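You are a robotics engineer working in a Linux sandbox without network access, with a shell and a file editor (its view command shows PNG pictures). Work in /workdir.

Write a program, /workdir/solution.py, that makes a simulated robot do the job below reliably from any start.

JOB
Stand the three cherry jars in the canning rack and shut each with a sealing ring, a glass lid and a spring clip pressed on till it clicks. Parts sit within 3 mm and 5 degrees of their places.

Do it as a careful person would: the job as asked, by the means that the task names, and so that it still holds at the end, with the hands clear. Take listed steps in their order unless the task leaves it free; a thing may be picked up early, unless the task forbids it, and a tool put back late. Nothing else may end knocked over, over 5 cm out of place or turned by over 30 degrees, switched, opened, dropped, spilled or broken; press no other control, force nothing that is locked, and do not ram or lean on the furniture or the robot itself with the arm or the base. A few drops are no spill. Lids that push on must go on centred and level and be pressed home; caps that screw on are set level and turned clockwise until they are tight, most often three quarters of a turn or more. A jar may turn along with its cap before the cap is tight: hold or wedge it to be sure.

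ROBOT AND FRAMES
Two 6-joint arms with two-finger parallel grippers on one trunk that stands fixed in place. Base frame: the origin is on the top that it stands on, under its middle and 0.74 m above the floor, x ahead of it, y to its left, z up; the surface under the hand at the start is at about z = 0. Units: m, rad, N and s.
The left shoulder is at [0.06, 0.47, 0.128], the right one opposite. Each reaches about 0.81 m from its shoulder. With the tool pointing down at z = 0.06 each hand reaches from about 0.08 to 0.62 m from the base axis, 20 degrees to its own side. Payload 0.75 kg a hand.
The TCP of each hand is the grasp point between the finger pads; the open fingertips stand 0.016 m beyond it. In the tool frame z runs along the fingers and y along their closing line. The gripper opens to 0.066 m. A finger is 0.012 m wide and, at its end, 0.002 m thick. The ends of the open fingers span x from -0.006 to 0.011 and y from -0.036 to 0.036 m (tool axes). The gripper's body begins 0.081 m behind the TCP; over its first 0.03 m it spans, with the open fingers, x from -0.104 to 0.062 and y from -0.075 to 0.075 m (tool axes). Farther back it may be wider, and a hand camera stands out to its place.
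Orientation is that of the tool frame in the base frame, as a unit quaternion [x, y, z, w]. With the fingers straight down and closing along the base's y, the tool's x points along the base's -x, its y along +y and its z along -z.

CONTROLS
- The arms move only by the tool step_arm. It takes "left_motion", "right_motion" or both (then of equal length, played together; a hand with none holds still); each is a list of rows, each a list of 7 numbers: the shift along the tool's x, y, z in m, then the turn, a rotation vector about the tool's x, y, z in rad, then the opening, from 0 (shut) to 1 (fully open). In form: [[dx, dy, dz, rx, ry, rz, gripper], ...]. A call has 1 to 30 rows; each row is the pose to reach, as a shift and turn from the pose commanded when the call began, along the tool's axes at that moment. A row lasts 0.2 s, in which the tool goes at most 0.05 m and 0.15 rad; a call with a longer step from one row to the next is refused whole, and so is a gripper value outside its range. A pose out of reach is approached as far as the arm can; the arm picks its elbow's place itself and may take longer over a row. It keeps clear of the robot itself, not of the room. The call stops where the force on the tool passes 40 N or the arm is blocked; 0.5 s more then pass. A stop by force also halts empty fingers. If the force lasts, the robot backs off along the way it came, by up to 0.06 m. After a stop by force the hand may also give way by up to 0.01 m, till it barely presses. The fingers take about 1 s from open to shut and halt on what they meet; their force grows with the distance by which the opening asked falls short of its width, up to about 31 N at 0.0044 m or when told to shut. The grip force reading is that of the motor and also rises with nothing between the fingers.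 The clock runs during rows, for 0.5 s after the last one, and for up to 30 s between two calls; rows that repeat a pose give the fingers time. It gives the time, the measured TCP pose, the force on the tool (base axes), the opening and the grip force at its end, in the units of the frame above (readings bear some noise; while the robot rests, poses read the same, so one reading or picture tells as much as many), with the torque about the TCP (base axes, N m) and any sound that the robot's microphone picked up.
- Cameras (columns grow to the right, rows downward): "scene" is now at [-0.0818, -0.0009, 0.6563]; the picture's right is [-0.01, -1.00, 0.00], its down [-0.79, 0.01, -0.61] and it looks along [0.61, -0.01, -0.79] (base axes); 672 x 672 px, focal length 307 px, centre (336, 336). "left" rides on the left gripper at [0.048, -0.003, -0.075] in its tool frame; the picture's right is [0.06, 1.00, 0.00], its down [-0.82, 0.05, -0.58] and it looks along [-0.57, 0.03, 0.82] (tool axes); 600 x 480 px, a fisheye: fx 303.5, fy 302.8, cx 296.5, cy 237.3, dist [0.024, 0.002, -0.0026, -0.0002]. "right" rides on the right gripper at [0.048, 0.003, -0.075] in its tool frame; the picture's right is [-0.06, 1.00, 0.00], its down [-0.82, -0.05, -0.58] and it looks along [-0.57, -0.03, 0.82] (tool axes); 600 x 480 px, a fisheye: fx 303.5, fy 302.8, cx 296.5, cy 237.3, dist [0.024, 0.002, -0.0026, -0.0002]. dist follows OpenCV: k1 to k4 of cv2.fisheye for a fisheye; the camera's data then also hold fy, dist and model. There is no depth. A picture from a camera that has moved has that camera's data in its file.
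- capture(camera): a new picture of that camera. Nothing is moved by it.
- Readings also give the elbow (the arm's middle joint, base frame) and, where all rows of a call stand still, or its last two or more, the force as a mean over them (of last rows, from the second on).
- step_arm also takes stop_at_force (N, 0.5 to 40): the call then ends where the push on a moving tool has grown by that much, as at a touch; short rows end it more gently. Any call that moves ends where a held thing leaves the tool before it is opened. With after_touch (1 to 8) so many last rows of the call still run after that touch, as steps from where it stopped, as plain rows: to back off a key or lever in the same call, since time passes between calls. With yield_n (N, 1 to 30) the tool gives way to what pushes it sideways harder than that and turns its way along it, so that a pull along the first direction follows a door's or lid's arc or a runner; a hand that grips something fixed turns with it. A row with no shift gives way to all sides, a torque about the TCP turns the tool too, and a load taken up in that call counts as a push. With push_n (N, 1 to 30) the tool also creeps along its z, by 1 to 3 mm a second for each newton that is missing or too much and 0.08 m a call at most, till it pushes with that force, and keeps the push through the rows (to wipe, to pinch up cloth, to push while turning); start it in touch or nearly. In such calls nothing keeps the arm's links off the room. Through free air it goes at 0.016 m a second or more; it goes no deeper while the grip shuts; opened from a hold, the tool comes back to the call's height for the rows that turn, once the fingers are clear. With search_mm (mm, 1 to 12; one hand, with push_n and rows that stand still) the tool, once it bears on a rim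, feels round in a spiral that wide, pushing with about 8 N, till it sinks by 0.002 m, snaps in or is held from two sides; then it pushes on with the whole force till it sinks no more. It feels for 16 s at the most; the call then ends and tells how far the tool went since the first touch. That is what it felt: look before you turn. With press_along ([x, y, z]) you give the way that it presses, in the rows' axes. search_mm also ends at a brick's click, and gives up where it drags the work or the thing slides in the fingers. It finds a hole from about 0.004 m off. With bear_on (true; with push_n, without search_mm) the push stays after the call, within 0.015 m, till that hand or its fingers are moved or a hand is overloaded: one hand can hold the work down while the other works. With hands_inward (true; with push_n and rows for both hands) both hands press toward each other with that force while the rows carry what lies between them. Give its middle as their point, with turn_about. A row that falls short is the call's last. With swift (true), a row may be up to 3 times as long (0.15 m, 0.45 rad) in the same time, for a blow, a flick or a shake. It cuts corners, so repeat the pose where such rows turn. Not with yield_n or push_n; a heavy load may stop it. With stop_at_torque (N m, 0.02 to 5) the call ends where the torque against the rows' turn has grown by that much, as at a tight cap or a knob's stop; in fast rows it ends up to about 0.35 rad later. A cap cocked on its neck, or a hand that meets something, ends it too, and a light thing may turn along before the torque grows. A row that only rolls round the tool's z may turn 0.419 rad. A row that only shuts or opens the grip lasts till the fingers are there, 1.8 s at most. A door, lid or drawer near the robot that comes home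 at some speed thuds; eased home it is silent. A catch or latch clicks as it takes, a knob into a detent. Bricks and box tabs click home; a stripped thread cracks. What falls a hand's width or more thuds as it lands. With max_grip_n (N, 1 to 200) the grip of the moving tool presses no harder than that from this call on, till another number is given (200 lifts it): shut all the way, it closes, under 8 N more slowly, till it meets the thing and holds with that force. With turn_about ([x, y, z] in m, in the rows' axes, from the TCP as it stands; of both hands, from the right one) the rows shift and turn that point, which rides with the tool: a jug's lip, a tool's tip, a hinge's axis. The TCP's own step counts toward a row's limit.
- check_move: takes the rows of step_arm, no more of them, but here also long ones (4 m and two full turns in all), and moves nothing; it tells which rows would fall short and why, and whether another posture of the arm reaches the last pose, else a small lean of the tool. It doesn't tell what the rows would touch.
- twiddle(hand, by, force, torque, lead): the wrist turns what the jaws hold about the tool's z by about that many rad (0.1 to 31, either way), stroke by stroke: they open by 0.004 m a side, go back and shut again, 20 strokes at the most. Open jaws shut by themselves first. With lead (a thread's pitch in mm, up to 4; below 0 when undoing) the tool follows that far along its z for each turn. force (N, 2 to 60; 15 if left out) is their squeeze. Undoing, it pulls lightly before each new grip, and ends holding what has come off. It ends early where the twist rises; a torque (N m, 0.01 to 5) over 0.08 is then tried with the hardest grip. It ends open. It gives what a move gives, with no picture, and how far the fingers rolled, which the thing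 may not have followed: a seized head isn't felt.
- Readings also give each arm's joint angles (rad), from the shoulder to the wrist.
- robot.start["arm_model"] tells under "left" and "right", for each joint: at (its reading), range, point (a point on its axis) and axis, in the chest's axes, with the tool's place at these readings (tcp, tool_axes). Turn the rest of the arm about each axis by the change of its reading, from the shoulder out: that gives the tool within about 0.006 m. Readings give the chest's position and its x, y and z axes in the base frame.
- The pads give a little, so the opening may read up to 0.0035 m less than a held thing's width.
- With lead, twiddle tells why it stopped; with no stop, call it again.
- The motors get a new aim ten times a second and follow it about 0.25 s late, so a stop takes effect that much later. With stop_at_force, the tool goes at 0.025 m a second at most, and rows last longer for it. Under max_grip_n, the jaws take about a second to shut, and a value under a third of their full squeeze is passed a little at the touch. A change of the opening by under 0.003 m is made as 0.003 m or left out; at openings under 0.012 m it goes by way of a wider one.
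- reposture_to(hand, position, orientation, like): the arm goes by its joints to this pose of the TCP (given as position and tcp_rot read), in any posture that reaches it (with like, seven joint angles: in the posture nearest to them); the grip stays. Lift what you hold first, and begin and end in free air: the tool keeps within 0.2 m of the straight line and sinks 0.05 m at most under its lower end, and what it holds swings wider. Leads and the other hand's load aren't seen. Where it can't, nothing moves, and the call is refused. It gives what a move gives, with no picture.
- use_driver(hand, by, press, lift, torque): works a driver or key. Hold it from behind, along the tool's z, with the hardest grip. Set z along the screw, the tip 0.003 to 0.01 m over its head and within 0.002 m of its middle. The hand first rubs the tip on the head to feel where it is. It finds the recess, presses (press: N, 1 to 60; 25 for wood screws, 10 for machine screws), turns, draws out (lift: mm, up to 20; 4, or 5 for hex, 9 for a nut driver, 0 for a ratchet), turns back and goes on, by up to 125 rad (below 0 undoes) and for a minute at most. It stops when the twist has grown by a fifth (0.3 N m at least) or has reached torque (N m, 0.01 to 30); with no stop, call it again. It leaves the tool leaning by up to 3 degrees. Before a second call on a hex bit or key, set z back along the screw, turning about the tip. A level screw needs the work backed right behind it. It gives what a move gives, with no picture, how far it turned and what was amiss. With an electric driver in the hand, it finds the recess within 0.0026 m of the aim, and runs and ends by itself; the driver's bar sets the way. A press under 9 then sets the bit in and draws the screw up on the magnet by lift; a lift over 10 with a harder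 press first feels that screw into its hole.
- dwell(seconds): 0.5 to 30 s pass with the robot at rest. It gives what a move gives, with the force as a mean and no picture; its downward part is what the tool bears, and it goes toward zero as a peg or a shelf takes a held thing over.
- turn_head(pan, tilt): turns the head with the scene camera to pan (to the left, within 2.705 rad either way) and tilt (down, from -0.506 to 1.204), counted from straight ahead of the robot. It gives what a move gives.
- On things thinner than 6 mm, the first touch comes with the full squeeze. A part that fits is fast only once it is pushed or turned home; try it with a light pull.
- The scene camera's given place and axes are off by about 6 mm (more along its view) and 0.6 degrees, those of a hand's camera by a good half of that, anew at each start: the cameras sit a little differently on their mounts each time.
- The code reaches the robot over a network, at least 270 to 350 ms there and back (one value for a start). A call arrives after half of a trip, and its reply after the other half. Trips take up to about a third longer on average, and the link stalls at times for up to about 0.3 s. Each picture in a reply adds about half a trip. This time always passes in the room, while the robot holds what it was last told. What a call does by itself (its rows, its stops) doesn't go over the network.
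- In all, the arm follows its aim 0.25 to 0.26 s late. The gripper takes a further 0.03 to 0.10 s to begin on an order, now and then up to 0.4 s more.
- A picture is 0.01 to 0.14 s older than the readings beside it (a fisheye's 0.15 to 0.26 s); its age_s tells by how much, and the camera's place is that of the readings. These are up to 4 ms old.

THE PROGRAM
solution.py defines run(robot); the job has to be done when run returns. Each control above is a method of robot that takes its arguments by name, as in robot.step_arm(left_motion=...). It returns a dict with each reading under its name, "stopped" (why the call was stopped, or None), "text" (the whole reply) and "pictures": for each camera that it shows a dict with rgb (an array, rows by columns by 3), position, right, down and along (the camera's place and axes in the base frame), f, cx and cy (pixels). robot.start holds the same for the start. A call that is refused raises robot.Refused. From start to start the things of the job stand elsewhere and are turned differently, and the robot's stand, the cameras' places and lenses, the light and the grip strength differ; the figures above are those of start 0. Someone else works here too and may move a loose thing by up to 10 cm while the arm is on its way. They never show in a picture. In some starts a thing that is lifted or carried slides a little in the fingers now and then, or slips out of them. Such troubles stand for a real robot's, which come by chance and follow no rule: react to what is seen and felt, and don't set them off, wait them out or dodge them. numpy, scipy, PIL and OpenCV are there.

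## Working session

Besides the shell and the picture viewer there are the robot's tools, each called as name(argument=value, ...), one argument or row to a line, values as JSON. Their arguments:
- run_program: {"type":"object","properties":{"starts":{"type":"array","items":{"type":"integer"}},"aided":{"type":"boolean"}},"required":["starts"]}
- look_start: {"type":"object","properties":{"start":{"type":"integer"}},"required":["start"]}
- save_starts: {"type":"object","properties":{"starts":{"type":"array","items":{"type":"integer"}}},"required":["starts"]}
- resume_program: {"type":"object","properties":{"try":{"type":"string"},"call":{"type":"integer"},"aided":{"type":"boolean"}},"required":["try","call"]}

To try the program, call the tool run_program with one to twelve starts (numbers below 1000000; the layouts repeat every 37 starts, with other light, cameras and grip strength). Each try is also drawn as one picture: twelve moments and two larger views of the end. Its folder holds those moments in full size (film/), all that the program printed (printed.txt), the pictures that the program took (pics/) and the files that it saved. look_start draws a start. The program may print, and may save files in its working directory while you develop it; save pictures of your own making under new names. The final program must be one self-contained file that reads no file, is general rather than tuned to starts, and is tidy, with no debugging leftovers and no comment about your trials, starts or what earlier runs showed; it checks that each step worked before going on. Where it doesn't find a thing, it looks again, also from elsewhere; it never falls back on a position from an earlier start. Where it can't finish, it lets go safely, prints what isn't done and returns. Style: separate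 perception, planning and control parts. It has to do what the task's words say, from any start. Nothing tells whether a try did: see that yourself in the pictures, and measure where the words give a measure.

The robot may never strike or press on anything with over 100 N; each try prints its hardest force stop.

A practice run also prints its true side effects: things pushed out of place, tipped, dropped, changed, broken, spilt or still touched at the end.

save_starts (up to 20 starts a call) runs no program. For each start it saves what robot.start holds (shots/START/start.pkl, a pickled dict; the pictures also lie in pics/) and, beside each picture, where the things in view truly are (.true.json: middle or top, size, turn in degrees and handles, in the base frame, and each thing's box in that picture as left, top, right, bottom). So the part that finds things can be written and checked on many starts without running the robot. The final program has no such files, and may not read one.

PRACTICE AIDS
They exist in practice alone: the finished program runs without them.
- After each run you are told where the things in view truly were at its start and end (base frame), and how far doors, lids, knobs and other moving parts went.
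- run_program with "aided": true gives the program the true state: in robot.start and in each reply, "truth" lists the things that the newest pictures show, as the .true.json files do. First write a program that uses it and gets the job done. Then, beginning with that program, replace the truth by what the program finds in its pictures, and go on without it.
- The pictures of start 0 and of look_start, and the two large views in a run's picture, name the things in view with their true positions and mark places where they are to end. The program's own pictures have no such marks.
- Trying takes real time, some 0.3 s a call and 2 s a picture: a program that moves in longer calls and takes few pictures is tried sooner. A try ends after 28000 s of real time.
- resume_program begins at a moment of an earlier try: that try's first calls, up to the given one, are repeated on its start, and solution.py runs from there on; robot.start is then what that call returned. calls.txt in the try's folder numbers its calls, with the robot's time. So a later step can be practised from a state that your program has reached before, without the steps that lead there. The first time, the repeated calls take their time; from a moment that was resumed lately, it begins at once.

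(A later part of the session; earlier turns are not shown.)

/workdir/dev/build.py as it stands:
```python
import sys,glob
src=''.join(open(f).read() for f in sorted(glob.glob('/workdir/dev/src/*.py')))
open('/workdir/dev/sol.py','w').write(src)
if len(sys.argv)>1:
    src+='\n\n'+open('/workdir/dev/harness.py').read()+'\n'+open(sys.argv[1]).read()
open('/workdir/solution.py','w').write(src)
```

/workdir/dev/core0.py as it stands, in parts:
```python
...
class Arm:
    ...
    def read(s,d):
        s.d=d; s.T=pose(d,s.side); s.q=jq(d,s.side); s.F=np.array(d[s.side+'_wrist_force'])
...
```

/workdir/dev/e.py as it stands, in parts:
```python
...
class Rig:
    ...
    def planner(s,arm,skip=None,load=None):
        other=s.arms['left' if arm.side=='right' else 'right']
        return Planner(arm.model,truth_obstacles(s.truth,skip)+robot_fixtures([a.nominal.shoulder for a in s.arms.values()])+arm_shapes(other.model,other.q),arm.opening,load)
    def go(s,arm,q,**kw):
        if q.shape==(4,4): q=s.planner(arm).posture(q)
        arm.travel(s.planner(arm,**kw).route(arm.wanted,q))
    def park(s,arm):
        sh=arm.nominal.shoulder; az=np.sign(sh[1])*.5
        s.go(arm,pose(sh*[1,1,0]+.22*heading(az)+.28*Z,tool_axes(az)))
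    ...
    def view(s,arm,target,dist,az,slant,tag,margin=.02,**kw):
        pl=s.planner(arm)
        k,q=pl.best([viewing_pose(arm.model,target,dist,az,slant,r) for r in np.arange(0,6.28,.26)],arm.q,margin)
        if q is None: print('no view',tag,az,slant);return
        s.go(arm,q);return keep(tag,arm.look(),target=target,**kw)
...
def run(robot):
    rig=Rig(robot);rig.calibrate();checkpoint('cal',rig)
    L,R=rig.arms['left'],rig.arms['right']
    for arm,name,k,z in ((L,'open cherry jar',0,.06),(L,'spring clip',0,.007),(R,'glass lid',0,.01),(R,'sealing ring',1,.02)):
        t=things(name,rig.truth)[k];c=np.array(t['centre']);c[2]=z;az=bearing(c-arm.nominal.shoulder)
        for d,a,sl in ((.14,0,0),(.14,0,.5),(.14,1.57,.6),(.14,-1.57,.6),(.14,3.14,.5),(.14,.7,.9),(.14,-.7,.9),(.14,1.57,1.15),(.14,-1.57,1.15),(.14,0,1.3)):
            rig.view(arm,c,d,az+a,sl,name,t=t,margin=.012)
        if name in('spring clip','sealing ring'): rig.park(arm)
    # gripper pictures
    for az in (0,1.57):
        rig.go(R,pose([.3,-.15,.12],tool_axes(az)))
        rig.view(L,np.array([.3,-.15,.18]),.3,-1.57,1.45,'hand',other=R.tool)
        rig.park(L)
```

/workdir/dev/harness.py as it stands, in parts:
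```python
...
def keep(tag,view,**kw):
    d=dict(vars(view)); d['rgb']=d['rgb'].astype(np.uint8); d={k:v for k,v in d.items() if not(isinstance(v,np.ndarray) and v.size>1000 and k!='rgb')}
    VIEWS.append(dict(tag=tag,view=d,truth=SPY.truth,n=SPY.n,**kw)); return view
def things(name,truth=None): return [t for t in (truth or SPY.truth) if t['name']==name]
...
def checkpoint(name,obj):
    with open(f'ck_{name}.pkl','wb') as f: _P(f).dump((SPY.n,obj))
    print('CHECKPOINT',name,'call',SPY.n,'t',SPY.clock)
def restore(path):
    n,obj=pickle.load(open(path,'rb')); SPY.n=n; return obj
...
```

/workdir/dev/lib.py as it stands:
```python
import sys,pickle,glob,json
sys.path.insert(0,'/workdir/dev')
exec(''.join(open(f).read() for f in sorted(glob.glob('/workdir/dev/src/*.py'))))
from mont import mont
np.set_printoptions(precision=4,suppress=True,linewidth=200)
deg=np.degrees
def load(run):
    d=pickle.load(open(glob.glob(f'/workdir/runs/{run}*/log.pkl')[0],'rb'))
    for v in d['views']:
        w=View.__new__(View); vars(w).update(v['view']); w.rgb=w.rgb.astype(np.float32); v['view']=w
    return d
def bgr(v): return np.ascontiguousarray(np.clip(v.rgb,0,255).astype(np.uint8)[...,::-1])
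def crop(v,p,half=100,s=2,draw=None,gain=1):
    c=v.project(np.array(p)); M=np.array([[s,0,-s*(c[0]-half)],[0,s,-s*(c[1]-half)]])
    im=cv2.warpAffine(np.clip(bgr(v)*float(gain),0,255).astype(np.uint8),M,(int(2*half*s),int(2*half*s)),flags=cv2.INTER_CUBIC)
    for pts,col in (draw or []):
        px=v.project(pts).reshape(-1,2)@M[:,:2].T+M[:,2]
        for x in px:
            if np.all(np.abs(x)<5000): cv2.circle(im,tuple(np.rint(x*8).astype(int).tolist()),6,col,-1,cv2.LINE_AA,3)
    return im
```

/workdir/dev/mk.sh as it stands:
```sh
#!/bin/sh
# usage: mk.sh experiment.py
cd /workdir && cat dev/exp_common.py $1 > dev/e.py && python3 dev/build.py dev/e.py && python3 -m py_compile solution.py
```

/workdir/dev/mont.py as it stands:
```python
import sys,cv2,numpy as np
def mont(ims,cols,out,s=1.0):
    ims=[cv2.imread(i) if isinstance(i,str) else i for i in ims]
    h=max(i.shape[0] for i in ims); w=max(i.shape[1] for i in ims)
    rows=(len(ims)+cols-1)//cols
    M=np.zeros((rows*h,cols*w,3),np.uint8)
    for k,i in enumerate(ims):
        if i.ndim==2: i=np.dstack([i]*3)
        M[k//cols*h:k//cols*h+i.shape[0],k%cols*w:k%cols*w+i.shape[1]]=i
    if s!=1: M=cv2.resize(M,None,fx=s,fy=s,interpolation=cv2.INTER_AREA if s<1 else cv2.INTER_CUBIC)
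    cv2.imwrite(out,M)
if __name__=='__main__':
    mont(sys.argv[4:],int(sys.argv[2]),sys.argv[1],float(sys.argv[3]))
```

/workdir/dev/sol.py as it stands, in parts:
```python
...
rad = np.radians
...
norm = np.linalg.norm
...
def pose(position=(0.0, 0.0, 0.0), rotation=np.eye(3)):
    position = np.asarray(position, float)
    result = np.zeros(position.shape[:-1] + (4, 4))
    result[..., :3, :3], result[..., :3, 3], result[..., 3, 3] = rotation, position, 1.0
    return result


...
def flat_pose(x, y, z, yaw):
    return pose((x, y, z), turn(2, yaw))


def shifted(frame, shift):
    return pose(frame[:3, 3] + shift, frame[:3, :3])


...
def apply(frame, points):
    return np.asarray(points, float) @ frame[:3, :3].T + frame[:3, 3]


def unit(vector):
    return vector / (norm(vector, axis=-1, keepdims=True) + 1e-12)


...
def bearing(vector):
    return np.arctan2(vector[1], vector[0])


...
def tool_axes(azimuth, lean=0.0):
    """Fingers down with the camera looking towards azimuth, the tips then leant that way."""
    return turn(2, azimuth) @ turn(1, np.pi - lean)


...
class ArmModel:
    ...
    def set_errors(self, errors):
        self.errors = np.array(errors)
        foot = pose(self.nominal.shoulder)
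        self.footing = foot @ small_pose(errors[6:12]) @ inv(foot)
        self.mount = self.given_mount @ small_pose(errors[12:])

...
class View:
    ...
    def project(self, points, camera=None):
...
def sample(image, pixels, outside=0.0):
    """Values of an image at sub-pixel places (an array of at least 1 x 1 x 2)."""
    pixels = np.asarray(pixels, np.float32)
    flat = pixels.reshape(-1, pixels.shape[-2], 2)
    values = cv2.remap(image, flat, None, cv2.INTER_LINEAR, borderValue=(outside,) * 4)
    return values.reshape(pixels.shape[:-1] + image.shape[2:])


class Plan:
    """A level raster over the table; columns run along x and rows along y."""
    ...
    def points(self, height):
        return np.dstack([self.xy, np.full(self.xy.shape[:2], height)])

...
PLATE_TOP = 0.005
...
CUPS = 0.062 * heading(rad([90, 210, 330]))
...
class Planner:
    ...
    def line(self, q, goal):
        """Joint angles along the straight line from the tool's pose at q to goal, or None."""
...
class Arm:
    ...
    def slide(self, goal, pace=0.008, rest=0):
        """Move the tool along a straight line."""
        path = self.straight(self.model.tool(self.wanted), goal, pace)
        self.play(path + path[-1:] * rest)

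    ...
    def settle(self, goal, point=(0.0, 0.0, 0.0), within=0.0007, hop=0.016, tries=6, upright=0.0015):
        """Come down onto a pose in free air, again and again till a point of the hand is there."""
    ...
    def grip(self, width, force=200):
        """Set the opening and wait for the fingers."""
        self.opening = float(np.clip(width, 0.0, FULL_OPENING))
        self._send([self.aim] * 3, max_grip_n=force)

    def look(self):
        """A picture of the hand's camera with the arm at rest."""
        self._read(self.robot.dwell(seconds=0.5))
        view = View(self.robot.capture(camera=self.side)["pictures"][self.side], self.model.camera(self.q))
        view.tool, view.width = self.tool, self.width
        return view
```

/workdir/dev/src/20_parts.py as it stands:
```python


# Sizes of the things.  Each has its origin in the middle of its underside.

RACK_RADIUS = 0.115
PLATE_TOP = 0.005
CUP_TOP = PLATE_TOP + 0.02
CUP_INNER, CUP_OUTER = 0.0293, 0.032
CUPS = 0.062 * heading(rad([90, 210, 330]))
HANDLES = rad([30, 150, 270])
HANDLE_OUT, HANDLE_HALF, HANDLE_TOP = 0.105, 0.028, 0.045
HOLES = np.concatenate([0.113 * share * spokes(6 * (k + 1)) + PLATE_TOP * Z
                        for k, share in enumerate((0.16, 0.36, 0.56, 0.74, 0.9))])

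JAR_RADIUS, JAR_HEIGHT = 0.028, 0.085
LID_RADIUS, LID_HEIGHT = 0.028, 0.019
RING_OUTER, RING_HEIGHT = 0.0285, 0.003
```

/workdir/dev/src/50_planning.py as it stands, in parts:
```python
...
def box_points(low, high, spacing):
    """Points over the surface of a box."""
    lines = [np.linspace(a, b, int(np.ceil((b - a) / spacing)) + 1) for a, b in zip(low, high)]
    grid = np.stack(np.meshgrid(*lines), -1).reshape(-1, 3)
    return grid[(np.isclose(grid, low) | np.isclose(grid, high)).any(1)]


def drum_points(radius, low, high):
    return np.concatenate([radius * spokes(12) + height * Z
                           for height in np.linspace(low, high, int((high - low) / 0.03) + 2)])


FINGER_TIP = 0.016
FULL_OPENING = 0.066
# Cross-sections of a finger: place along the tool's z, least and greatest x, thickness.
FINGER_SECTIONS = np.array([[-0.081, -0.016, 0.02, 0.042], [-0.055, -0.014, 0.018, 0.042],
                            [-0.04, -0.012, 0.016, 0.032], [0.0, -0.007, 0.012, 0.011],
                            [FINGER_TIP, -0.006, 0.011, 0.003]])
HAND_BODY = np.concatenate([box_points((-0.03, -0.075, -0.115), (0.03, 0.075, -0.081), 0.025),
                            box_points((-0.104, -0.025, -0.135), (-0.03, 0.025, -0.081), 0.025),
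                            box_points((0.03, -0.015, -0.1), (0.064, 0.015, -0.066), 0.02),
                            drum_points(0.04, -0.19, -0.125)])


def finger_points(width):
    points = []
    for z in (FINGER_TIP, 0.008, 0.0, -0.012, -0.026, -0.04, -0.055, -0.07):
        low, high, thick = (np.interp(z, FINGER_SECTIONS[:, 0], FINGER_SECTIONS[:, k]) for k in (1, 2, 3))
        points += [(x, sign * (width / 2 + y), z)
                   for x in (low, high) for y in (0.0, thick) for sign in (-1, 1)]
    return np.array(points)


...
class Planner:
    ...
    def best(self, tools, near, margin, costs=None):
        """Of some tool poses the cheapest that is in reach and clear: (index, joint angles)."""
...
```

View /workdir/dev/v/a.png

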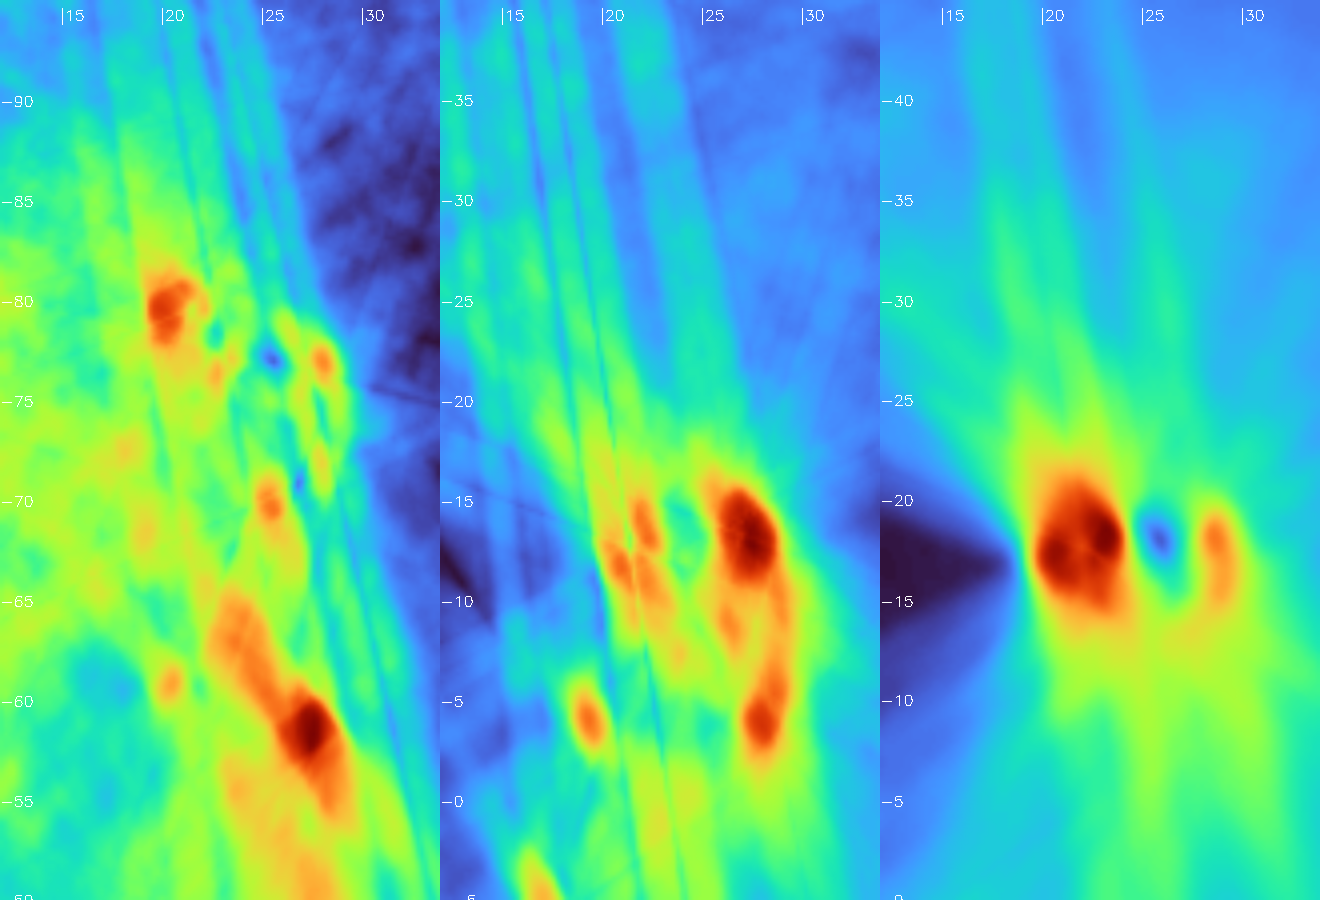

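```bash
cd /workdir/dev && sed -i 's/^PLATE_TOP = 0.005/PLATE_TOP = 0.01/' src/20_parts.py && cat > a.py <<'E'
from lib import *
d=load('009')
for v in d['views']: v['view'].camera=shifted(v['view'].camera,.005*Z)
V=[v for v in d['views'] if v['tag']=='spring clip'];t=V[0]['t'];F=flat_pose(*t['centre'][:2],0,rad(t['yaw']))
pl=Plan((-.04,-.03),(.04,.03),.000125)
ims=[]
for v in V[:4]:
    v=v['view'];im=sample(bgr(v),v.project(apply(F,pl.points(.014))))
    im=np.clip(im*1.3,0,255).astype(np.uint8)
    for x in range(-40,40,10): cv2.line(im,((x+40)*8,0),((x+40)*8,480),(255,0,0),1)
    for y in range(-30,30,10): cv2.line(im,(0,(y+30)*8),(640,(y+30)*8),(255,0,0),1)
    ims.append(im)
mont(ims,2,'v/a.png')
# fit profile
def prof(x):
    a=np.array(x[:10]).reshape(5,2);return np.r_[a[::-1]*[-1,1],a]
def pts(x):
    p=prof(x);s=np.linspace(.08,.92,10)[:,None];P=np.concatenate([a+s*(b-a) for a,b in zip(p,p[1:])])/1e3
    N=np.concatenate([np.tile(unit(np.array([-(b-a)[1],(b-a)[0]])),(10,1)) for a,b in zip(p,p[1:])])
    G=F@flat_pose(x[10]/1e3,x[11]/1e3,0,x[12]/30)
    return apply(G,np.c_[P,np.full(len(P),x[13]/1e3)]),np.c_[N,0*N[:,0]]@G[:3,:3].T
G=[cv2.GaussianBlur(np.log(v['view'].rgb[...,[0,2]].mean(2)+10),(0,0),.6) for v in V]
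def cost(x):
    P,N=pts(x);c=0
    for v,g in zip(V,G):
        s=sample(g,v['view'].project(P+np.array([-.0012,0,.0012])[:,None,None]*N));c-=np.clip(2*s[1]-s[0]-s[2],-1,1).mean()
    return c
from scipy.optimize import minimize
for sg in (1,-1):
  x0=np.array([8,-20*sg,11.5,-7*sg,30.5,-7*sg,28.5,15*sg,33.5,20*sg,0,0,0,14])
  o=minimize(cost,x0,method='Powell',bounds=[(a-2.5,a+2.5) for a in x0]);print(o.fun,o.x.round(1))
E
python3 a.py
```

```text
-3.1996682 [  8.  -18.4  12.   -5.7  29.6  -5.5  29.3  17.1  31.5  19.5  -0.   -0.1   0.4  13.9]
-0.5906367 [  7.9  20.   10.1   7.7  29.7   9.3  29.3 -12.5  34.1 -21.2  -0.1   2.5   1.5  13.9]
```

View /workdir/dev/v/a.png

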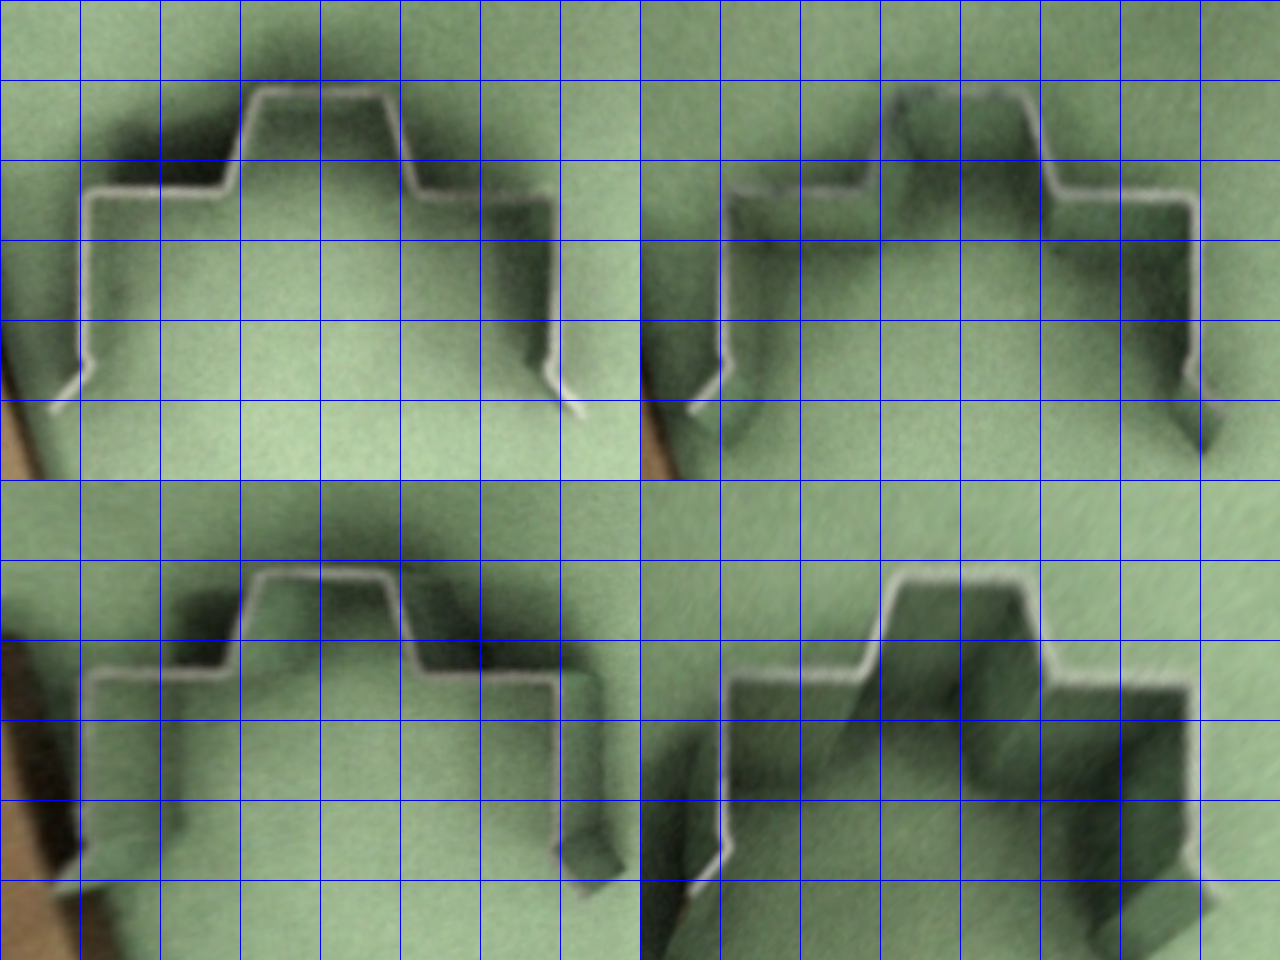

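```bash
cd /workdir/dev && cat > a.py <<'E'
from lib import *
d=load('009')
H=[v for v in d['views'] if v['tag']=='hand']
ims=[]
def grid(im,pl,step=10):
    for x in np.arange(np.ceil(pl.low[0]*1e3/step)*step,pl.xy[0,-1,0]*1e3,step):
        c=int(round((x/1e3-pl.low[0])/pl.step));cv2.line(im,(c,0),(c,2000),(255,200,0) if x else (0,0,255),1);cv2.putText(im,'%d'%x,(c+2,12),0,.4,(0,0,255))
    for y in np.arange(np.ceil(pl.low[1]*1e3/step)*step,pl.xy[-1,0,1]*1e3,step):
        c=int(round((y/1e3-pl.low[1])/pl.step));cv2.line(im,(0,c),(2000,c),(255,200,0) if y else (0,0,255),1);cv2.putText(im,'%d'%y,(2,c-2),0,.4,(0,0,255))
    return im
def gam(im): return np.uint8(255*(im/255.)**.55)
pl=Plan((-.12,-.18),(.1,.03),.00035)
v=H[0]['view'];P=np.dstack([pl.xy[...,0],0*pl.xy[...,0],pl.xy[...,1]])
ims.append(grid(gam(sample(bgr(v),v.project(apply(H[0]['other'],P)))),pl,20))
v=H[1]['view'];P=np.dstack([0*pl.xy[...,0],pl.xy[...,0],pl.xy[...,1]])
ims.append(grid(gam(sample(bgr(v),v.project(apply(H[1]['other'],P)))),pl,20))
pl=Plan((-.035,-.07),(.035,.025),.000175)
row=[]
for v in (H[0]['view'],[v['view'] for v in d['views'] if v['tag']=='glass lid'][0]):
  for s in (-1,1):
    P=np.dstack([pl.xy[...,0],0*pl.xy[...,0]+s*.033,pl.xy[...,1]])
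    row.append(grid(gam(sample(bgr(v),v.project(apply(v.tool,P)))),pl,10))
mont(ims,2,'v/a.png');mont(row,4,'v/b.png')
E
python3 a.py
```

```text
(no output)
```

View /workdir/dev/v/a.png

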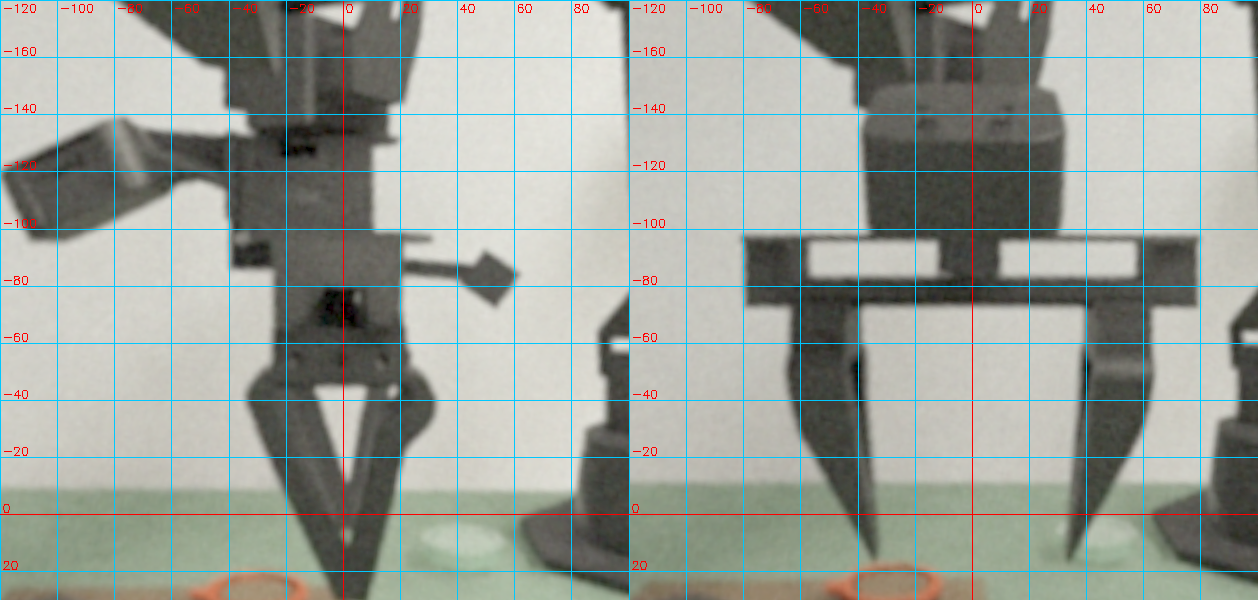

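View /workdir/dev/v/b.png

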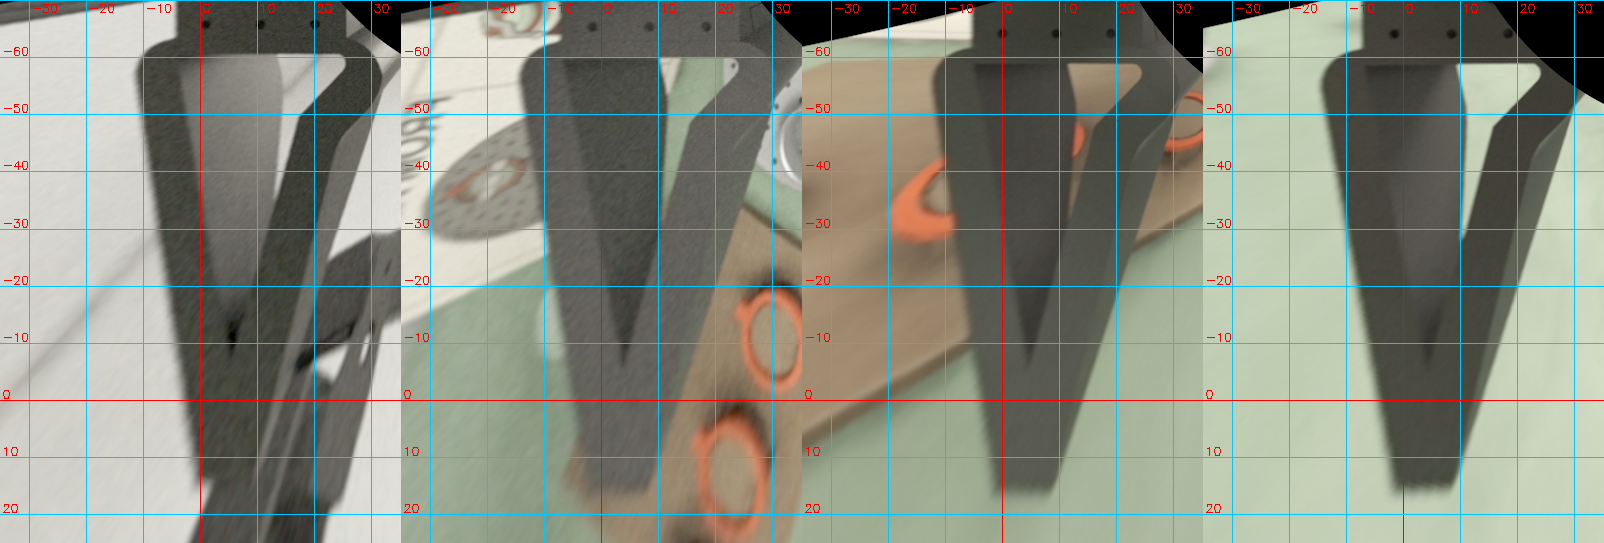

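```bash
cd /workdir && python3 - <<'E'
s=open('dev/src/50_planning.py').read()
a=s.index('FINGER_TIP = 0.016');b=s.index('def finger_points')
s=s[:a]+'''FINGER_TIP = 0.016
TIP = np.array([0.003, 0.0, FINGER_TIP])
FULL_OPENING = 0.066
# Cross-sections of a finger: place along the tool's z, least and greatest x, thickness.
FINGER_SECTIONS = np.array([[-0.081, -0.02, 0.02, 0.03], [-0.052, -0.028, 0.029, 0.032],
                            [-0.04, -0.023, 0.023, 0.029], [-0.02, -0.014, 0.018, 0.02],
                            [0.0, -0.008, 0.013, 0.0095], [FINGER_TIP, -0.003, 0.009, 0.003]])
HAND_BODY = np.concatenate([box_points((-0.022, -0.078, -0.098), (0.022, 0.078, -0.075), 0.025),
                            box_points((-0.118, -0.024, -0.135), (-0.04, 0.024, -0.096), 0.025),
                            box_points((0.042, -0.012, -0.092), (0.062, 0.012, -0.072), 0.02),
                            drum_points(0.04, -0.19, -0.1)])


'''+s[b:]
s=s.replace("(FINGER_TIP, 0.008, 0.0, -0.012, -0.026, -0.04, -0.055, -0.07)","(FINGER_TIP, 0.008, 0.0, -0.012, -0.026, -0.04, -0.052, -0.066)")
s+='''

def pinch_pose(point, azimuth, lean):
    """The tool pose with the middle of the fingertips at point and a level closing line."""
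    axes = tool_axes(azimuth, lean)
    return pose(point - axes @ TIP, axes)
'''
open('dev/src/50_planning.py','w').write(s)
E
cat > dev/x2.py <<'E'
def tr(name,near,cam='scene'):
    SPY.capture(camera=cam);T=things(name)
    if not T: return None
    t=min(T,key=lambda t:norm(np.array(t['centre'])-near));return t
def show(label,arm,name):
    tip=apply(arm.tool,TIP);t=tr(name,tip,arm.side)
    print(label,'tip',(tip*1e3).round(1),'w %.1f gf %.1f'%(arm.width*1e3,arm.reply[arm.side+'_grasp_force']),'F',arm.reply[arm.side+'_wrist_force'],'|',t and (t['centre'],t['yaw'],t['tilt'],t['foot_top_z']))
def choose(rig,arm,poses,skip=None,margin=-1):
    k,q=rig.planner(arm,skip).best(poses,arm.q,margin);return poses[k]
def watch(rig,arm,p,tag):
    other=rig.arms['left' if arm.side=='right' else 'right'];keep(tag,other.look(),target=p)
@dev_run
def run(robot):
    rig=restore('/workdir/runs/009_start0/ck_cal.pkl');rig.robot=robot
    for a in rig.arms.values():
        a.robot=robot;e=a.model.errors.copy();e[8]+=.005;a.model.set_errors(e)
    L,R=rig.arms['left'],rig.arms['right'];rack=rig.cal.rack
    cups=apply(rack,CUPS);cup=min(cups,key=lambda c:c[0]);print(cups)
    t=things('open cherry jar',rig.truth)[0];c=np.array(t['centre'])*[1,1,0]
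    az=bearing(c-L.nominal.shoulder);G=pinch_pose(c+.055*Z,az,.2)
    rig.go(L,shifted(G,.06*Z));print(L.settle(shifted(G,.04*Z),TIP));L.slide(G,.006,2);show('at jar',L,'open cherry jar');keep('jar0',L.look(),target=c+.08*Z)
    L.grip(0);show('gripped',L,'open cherry jar');print(L.reply['text'][-600:])
    L.payload=.2;L.slide(shifted(G,.06*Z),.01,2);show('lifted',L,'open cherry jar');print((L.q-L.wanted)*1e3);keep('jar1',L.look(),target=apply(L.tool,TIP))
    P=pinch_pose(cup+.065*Z,bearing(cup-L.nominal.shoulder),.2)
    L.slide(shifted(P,.05*Z),.02);print(L.settle(shifted(P,.026*Z),TIP));show('over cup',L,'open cherry jar')
    L.slide(shifted(P,-.002*Z),.004,2);show('in cup',L,'open cherry jar');L.payload=0
    L.grip(.066);show('released',L,'open cherry jar');L.slide(shifted(P,.07*Z),.01);show('up',L,'open cherry jar')
    t['centre']=list(cup+.052*Z);t['foot_top_z']=[.01,.095]
    rig.view(L,cup+.09*Z,.2,bearing(cup-L.nominal.shoulder),1.3,'watch')
    checkpoint('jar',rig)
    t=things('sealing ring',rig.truth)[1];c=np.array(t['centre'])*[1,1,0]-.0045*X
    G=pinch_pose(c+.018*Z,0,.2)
    rig.go(R,shifted(G,.04*Z));print(R.settle(shifted(G,.01*Z),TIP));R.slide(G,.004,2);show('at ring',R,'sealing ring');keep('ring0',R.look(),target=c+.02*Z)
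    for w in (.058,.055,.052):
        R.grip(w);show('grip %.3f'%w,R,'sealing ring');keep('ring1',R.look(),target=c+.02*Z)
    R.grip(.055);R.slide(shifted(G,.04*Z),.006,2);show('lifted',R,'sealing ring');keep('ring2',R.look(),target=apply(R.tool,TIP))
    P=pinch_pose(cup+.091*Z,bearing(cup-R.nominal.shoulder),.2)
    rig.go(R,shifted(P,.03*Z));print(R.settle(shifted(P,.006*Z),TIP));show('over jar',R,'sealing ring');keep('ring3',R.look(),target=cup+.09*Z);watch(rig,R,cup+.09*Z,'w1')
    R.slide(P,.003,2);show('on jar',R,'sealing ring');watch(rig,R,cup+.09*Z,'w2')
    R.grip(.066);R.slide(shifted(P,.03*Z),.006,2);show('released',R,'sealing ring');keep('ring4',R.look(),target=cup+.09*Z);watch(rig,R,cup+.09*Z,'w3')
    checkpoint('ring',rig)
    t=things('glass lid',rig.truth)[0];c=np.array(t['centre'])*[1,1,0]
    G=pinch_pose(c+.011*Z,bearing(c-R.nominal.shoulder),.2)
    rig.go(R,shifted(G,.04*Z));print(R.settle(shifted(G,.013*Z),TIP));R.slide(G,.004,2);show('at lid',R,'glass lid')
    R.grip(0,10);show('gripped',R,'glass lid');R.slide(shifted(G,.04*Z),.006,2);show('lifted',R,'glass lid');keep('lid2',R.look(),target=apply(R.tool,TIP))
    P=pinch_pose(cup+.097*Z,bearing(cup-R.nominal.shoulder),.2)
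    rig.go(R,shifted(P,.04*Z));print(R.settle(shifted(P,.013*Z),TIP));show('over jar',R,'glass lid');watch(rig,R,cup+.09*Z,'w4')
    R.slide(P,.003,2);show('on jar',R,'glass lid');R.grip(.066);R.slide(shifted(P,.03*Z),.006,2);show('released',R,'glass lid');keep('lid4',R.look(),target=cup+.1*Z);watch(rig,R,cup+.09*Z,'w5')
    rig.park(L);rig.view(R,cup+.1*Z,.2,bearing(cup-R.nominal.shoulder),1.3,'watch');checkpoint('lid',rig)
E
dev/mk.sh dev/x2.py
```

```text
(no output)
```

resume_program(
  try="009_start0",
  call=61,
  aided=true,
)

```text
start 0: the program ran to its end; ended at 207 s after 42 calls; force stops 0; side effects: none; picture: runs/010_start0/film.png
truly, at the start (base frame, m): canning rack middle [0.379, 0.043, 0.023], turned -82.0 degrees; open cherry jar middle [0.161, 0.165, 0.042], turned 170.0 degrees; sealing ring middle [0.348, -0.159, 0.022], turned -89.0 degrees; glass lid middle [0.198, -0.282, 0.01], turned 170.0 degrees; open cherry jar middle [0.147, 0.328, 0.042], turned 149.0 degrees; sealing ring middle [0.35, -0.249, 0.022], turned -89.0 degrees; glass lid middle [0.216, -0.439, 0.01], turned -70.0 degrees; open cherry jar middle [0.295, 0.379, 0.042], turned -119.0 degrees; sealing ring middle [0.352, -0.339, 0.022], turned -89.0 degrees; glass lid middle [0.561, -0.272, 0.01], turned -164.0 degrees; spring clip middle [0.401, 0.525, 0.007], turned 107.0 degrees; spring clip middle [0.323, 0.215, 0.012], turned 167.0 degrees; spring clip middle [0.318, 0.49, 0.011], turned -45.0 degrees; ring board middle [0.395, -0.247, 0.011], turned -89.0 degrees; clip board middle [0.388, 0.345, 0.019], turned -90.0 degrees; leaflet middle [0.652, 0.021, 0.133], turned -94.0 degrees
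truly, at the end (base frame, m): canning rack middle [0.379, 0.043, 0.023], turned -82.0 degrees; open cherry jar middle [0.342, 0.092, 0.052], turned -171.0 degrees; sealing ring middle [0.348, -0.159, 0.022], turned -89.0 degrees; glass lid middle [0.198, -0.282, 0.01], turned 170.0 degrees; open cherry jar middle [0.147, 0.328, 0.042], turned 149.0 degrees; sealing ring middle [0.351, -0.25, 0.022], turned -87.0 degrees; glass lid middle [0.216, -0.439, 0.01], turned -70.0 degrees; open cherry jar middle [0.295, 0.379, 0.042], turned -119.0 degrees; sealing ring middle [0.352, -0.339, 0.022], turned -89.0 degrees; glass lid middle [0.561, -0.272, 0.01], turned -164.0 degrees; spring clip middle [0.401, 0.525, 0.007], turned 107.0 degrees; spring clip middle [0.323, 0.215, 0.012], turned 167.0 degrees; spring clip middle [0.318, 0.49, 0.011], turned -45.0 degrees; ring board middle [0.395, -0.247, 0.011], turned -89.0 degrees; clip board middle [0.388, 0.345, 0.019], turned -90.0 degrees; leaflet middle [0.652, 0.021, 0.133], turned -94.0 degrees
_torque: [-0.04, -0.08, -0.03]
right_gripper_width: 0.066
right_grasp_force: 0.0
right_joint angles: [-0.525, -0.44, 0.0, 1.805, 0.058, 1.782, 0.052]
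right_elbow: [-0.0038, -0.4331, 0.4252]
left joints allow a turn about the tool's z of: [2.967, -2.967]
chest position: [0.0, -0.0002, 0.1281]
chest axes: [[1.0, 0.0, 0.0], [0.0, 1.0, 0.0], [0.0, 0.0, 1.0]]
head pan, tilt: [-0.012, 0.915]
lifted tip [161.  165.1 113.5] w 53.9 gf 31.5 F [0.9, -0.4, -9.1] | ([0.161, 0.166, 0.102], 170.0, 0, [0.06, 0.145])
[-0.6462  4.3808  0.482   1.3769 -0.5792  3.5064]
[ 0.0003 -0.0001 -0.001 ]
over cup tip [341.2  91.8  90. ] w 53.9 gf 31.0 F [-0.8, 0.8, 0.3] | ([0.341, 0.093, 0.079], -171.0, 0, [0.036, 0.121])
in cup tip [342.   91.1  63.5] w 53.9 gf 30.7 F [0.3, -1.3, 5.4] | ([0.342, 0.092, 0.052], -171.0, 0, [0.01, 0.095])
released tip [342.1  91.   63.4] w 65.9 gf 0.1 F [0.1, 0.1, 4.4] | ([0.342, 0.092, 0.052], -171.0, 0, [0.01, 0.095])
up tip [341.1  93.7 134.8] w 65.9 gf 0.0 F [1.6, -0.1, -6.2] | ([0.342, 0.092, 0.052], -171.0, 0, [0.01, 0.095])
no view watch -0.9317557905109646 1.3
CHECKPOINT jar call 82 t 180.5
[-0.0005 -0.0001 -0.0007]
at ring tip [ 344.4 -249.3   17.9] w 66.0 gf 0.2 F [1.2, 1.3, 4.7] | ([0.35, -0.249, 0.022], -89.0, 0, [0.02, 0.023])
grip 0.058 tip [ 344.5 -250.5   16.2] w 58.0 gf 0.0 F [-1.1, -0.1, 2.6] | ([0.35, -0.249, 0.022], -88.0, 0, [0.02, 0.023])
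grip 0.055 tip [ 344.3 -250.6   15.8] w 56.4 gf 8.4 F [-1.2, -0.2, 3.3] | ([0.35, -0.25, 0.022], -88.0, 0, [0.02, 0.023])
grip 0.052 tip [ 344.4 -250.6   15.8] w 55.8 gf 30.3 F [-1.2, -0.4, 4.7] | ([0.35, -0.25, 0.022], -88.0, 0, [0.02, 0.023])
Traceback (most recent call last):
  File "solution.py", line 869, in run
    try: fn(SPY)
         ~~^^^^^
  File "solution.py", line 965, in run
    R.grip(.055);R.slide(shifted(G,.04*Z),.006,2);show('lifted',R,'sealing ring');keep('ring2',R.look(),target=apply(R.tool,TIP))
                 ~~~~~~~^^^^^^^^^^^^^^^^^^^^^^^^^
  File "solution.py", line 799, in slide
    self.play(path + path[-1:] * rest)
    ~~~~~~~~~^^^^^^^^^^^^^^^^^^^^^^^^^
  File "solution.py", line 767, in play
    self._send(self.nominal.forward(commands))
    ~~~~~~~~~~^^^^^^^^^^^^^^^^^^^^^^^^^^^^^^^^
  File "solution.py", line 760, in _send
    raise Trouble(f"the {self.side} arm was stopped: {reply['stopped']}")
<run_path>.Trouble: the right arm was stopped: stopped in row 3 (right hand): the held thing left the tool; the commanded pose is now the measured one
calls 103 real 79 cpu 1
```

```bash
cd /workdir && head -8 runs/010_start0/printed.txt | cut -c1-200; cd dev && cat > a.py <<'E'
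from lib import *
d=load('010')
for n,k,kw,r in d['log'][-6:]:
    print(n,k,len(kw.get('right_motion',[])),kw.get('right_motion',[[0]*7])[-1][6]*66,r['stopped'],r['right_gripper_width'],r['right_grasp_force'],r['right_position'],r['text'][:150].split('\n')[0])
mont([crop(v['view'],v['target'],150,1.4) for v in d['views']],3,'v/a.png')
E
python3 a.py
```

```text
[[ 0.4404  0.0515  0.    ]
 [ 0.3409  0.0919  0.    ]
 [ 0.3557 -0.0144  0.    ]]
[ 0.0004 -0.0005 -0.0006]
at jar tip [161.9 163.8  54.3] w 66.0 gf 0.0 F [-0.1, -1.2, 4.4] | ([0.161, 0.165, 0.042], 170.0, 0, [0.0, 0.085])
gripped tip [161.3 164.   53.6] w 53.9 gf 30.6 F [-0.2, 2.9, 4.1] | ([0.161, 0.165, 0.042], 170.0, 0, [0.0, 0.085])
0.782, 0.026]
left_elbow: [0.0699, 0.4409, 0.4321]
95 dwell 0 0 None 0.0564 8.3 [0.3421, -0.2544, 0.0316] clock: 198.2
97 step_arm 3 52.0 None 0.0558 30.3 [0.3421, -0.2544, 0.0316] clock: 200.2
99 dwell 0 0 None 0.0558 30.4 [0.3421, -0.2543, 0.0316] clock: 202.0
101 step_arm 3 54.99999999999999 None 0.0564 7.9 [0.3422, -0.2543, 0.0316] clock: 204.0
102 step_arm 9 54.99999999999999 stopped in row 3 (right hand): the held thing left the tool; the commanded pose is now the measured one 0.0538 0.0 [0.3425, -0.253, 0.0491] clock: 206.0
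103 reposture_to 0 0 None 0.0538 0.0 [0.342, -0.2535, 0.049] clock: 207.1
```

View /workdir/dev/v/a.png

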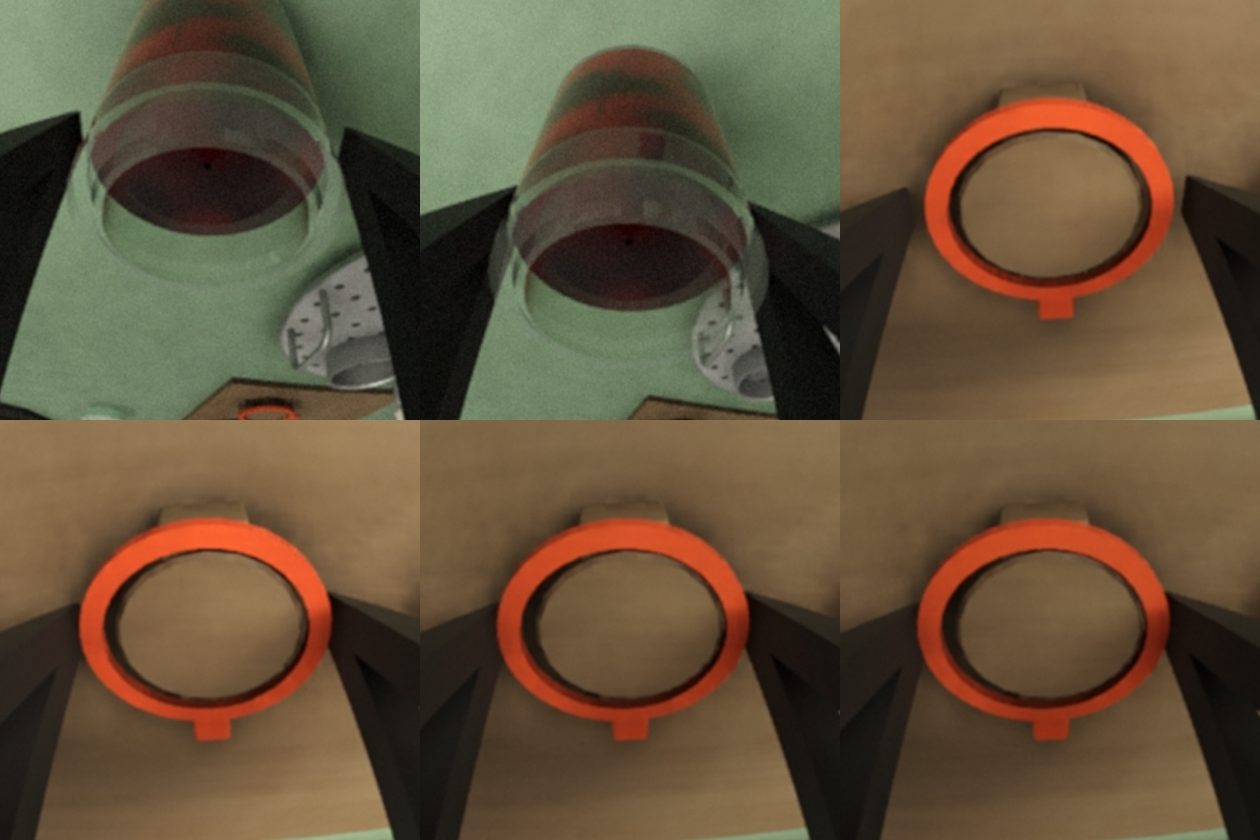

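```bash
cd /workdir && python3 - <<'E'
s=open('dev/x2.py').read()
a=s.index('@dev_run')
open('dev/exp_common.py','a').write(s[:a]+'''def resume(robot,path):
    rig=restore('/workdir/runs/'+path);rig.robot=robot
    for a in rig.arms.values(): a.robot=robot
    return rig,rig.arms['left'],rig.arms['right']
''')
b=s.index("    t=things('sealing ring',rig.truth)[1]")
rest=s[b:]
rest=rest.replace("""    for w in (.058,.055,.052):
        R.grip(w);show('grip %.3f'%w,R,'sealing ring');keep('ring1',R.look(),target=c+.02*Z)
    R.grip(.055);R.slide(shifted(G,.04*Z),.006,2)""","""    R.grip(0,12);show('grip',R,'sealing ring')
    for h in (.003,.006,.012):
        R.slide(shifted(G,h*Z),.002,2);show('lift',R,'sealing ring')
    R.slide(shifted(G,.04*Z),.006,2)""").replace("c+.018*Z","c+.020*Z").replace("cup+.091*Z","cup+.092*Z")
open('dev/x3.py','w').write('''@dev_run
def run(robot):
    rig,L,R=resume(robot,'010_start0/ck_jar.pkl');cup=min(apply(rig.cal.rack,CUPS),key=lambda c:c[0]);rig.park(L)
    rig.view(L,cup+.09*Z,.2,bearing(cup-L.nominal.shoulder)+.4,1.1,'watch')
'''+rest)
E
dev/mk.sh dev/x3.py
```

```text
(no output)
```

resume_program(
  try="010_start0",
  call=82,
  aided=true,
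)

```text
start 0: the program ran to its end; ended at 212 s after 16 calls; force stops 0; side effects: pj ring2 is still touched; picture: runs/011_start0/film.png
truly, at the start (base frame, m): canning rack middle [0.379, 0.043, 0.023], turned -82.0 degrees; open cherry jar middle [0.161, 0.165, 0.042], turned 170.0 degrees; sealing ring middle [0.348, -0.159, 0.022], turned -89.0 degrees; glass lid middle [0.198, -0.282, 0.01], turned 170.0 degrees; open cherry jar middle [0.147, 0.328, 0.042], turned 149.0 degrees; sealing ring middle [0.35, -0.249, 0.022], turned -89.0 degrees; glass lid middle [0.216, -0.439, 0.01], turned -70.0 degrees; open cherry jar middle [0.295, 0.379, 0.042], turned -119.0 degrees; sealing ring middle [0.352, -0.339, 0.022], turned -89.0 degrees; glass lid middle [0.561, -0.272, 0.01], turned -164.0 degrees; spring clip middle [0.401, 0.525, 0.007], turned 107.0 degrees; spring clip middle [0.323, 0.215, 0.012], turned 167.0 degrees; spring clip middle [0.318, 0.49, 0.011], turned -45.0 degrees; ring board middle [0.395, -0.247, 0.011], turned -89.0 degrees; clip board middle [0.388, 0.345, 0.019], turned -90.0 degrees; leaflet middle [0.652, 0.021, 0.133], turned -94.0 degrees
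truly, at the end (base frame, m): canning rack middle [0.379, 0.043, 0.023], turned -82.0 degrees; open cherry jar middle [0.342, 0.092, 0.052], turned -171.0 degrees; sealing ring middle [0.347, -0.159, 0.022], turned -88.0 degrees; glass lid middle [0.198, -0.282, 0.01], turned 170.0 degrees; open cherry jar middle [0.147, 0.328, 0.042], turned 149.0 degrees; sealing ring middle [0.349, -0.275, 0.02], turned -87.0 degrees; glass lid middle [0.216, -0.439, 0.01], turned -70.0 degrees; open cherry jar middle [0.295, 0.379, 0.042], turned -119.0 degrees; sealing ring middle [0.352, -0.339, 0.022], turned -88.0 degrees; glass lid middle [0.561, -0.272, 0.01], turned -164.0 degrees; spring clip middle [0.401, 0.525, 0.007], turned 107.0 degrees; spring clip middle [0.323, 0.215, 0.012], turned 167.0 degrees; ring board middle [0.395, -0.248, 0.011], turned -88.0 degrees; clip board middle [0.388, 0.345, 0.019], turned -90.0 degrees; leaflet middle [0.652, 0.021, 0.133], turned -94.0 degrees
[0.0006 0.0001 0.0004]
at ring tip [ 345.6 -248.9   19.7] w 66.0 gf 0.0 F [0.8, 0.2, 4.1] | ([0.35, -0.249, 0.022], -89.0, 0, [0.02, 0.023])
grip tip [ 345.7 -250.3   19.1] w 56.3 gf 12.3 F [-1.1, -1.3, 5.9] | ([0.35, -0.25, 0.022], -88.0, 0, [0.02, 0.023])
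Traceback (most recent call last):
  File "solution.py", line 869, in run
    try: fn(SPY)
         ~~^^^^^
  File "solution.py", line 954, in run
    R.slide(shifted(G,h*Z),.002,2);show('lift',R,'sealing ring')
    ~~~~~~~^^^^^^^^^^^^^^^^^^^^^^^
  File "solution.py", line 799, in slide
    self.play(path + path[-1:] * rest)
    ~~~~~~~~~^^^^^^^^^^^^^^^^^^^^^^^^^
  File "solution.py", line 767, in play
    self._send(self.nominal.forward(commands))
    ~~~~~~~~~~^^^^^^^^^^^^^^^^^^^^^^^^^^^^^^^^
  File "solution.py", line 760, in _send
    raise Trouble(f"the {self.side} arm was stopped: {reply['stopped']}")
<run_path>.Trouble: the right arm was stopped: stopped in row 4 (right hand): the held thing left the tool; the commanded pose is now the measured one
calls 98 real 37 cpu 1
```

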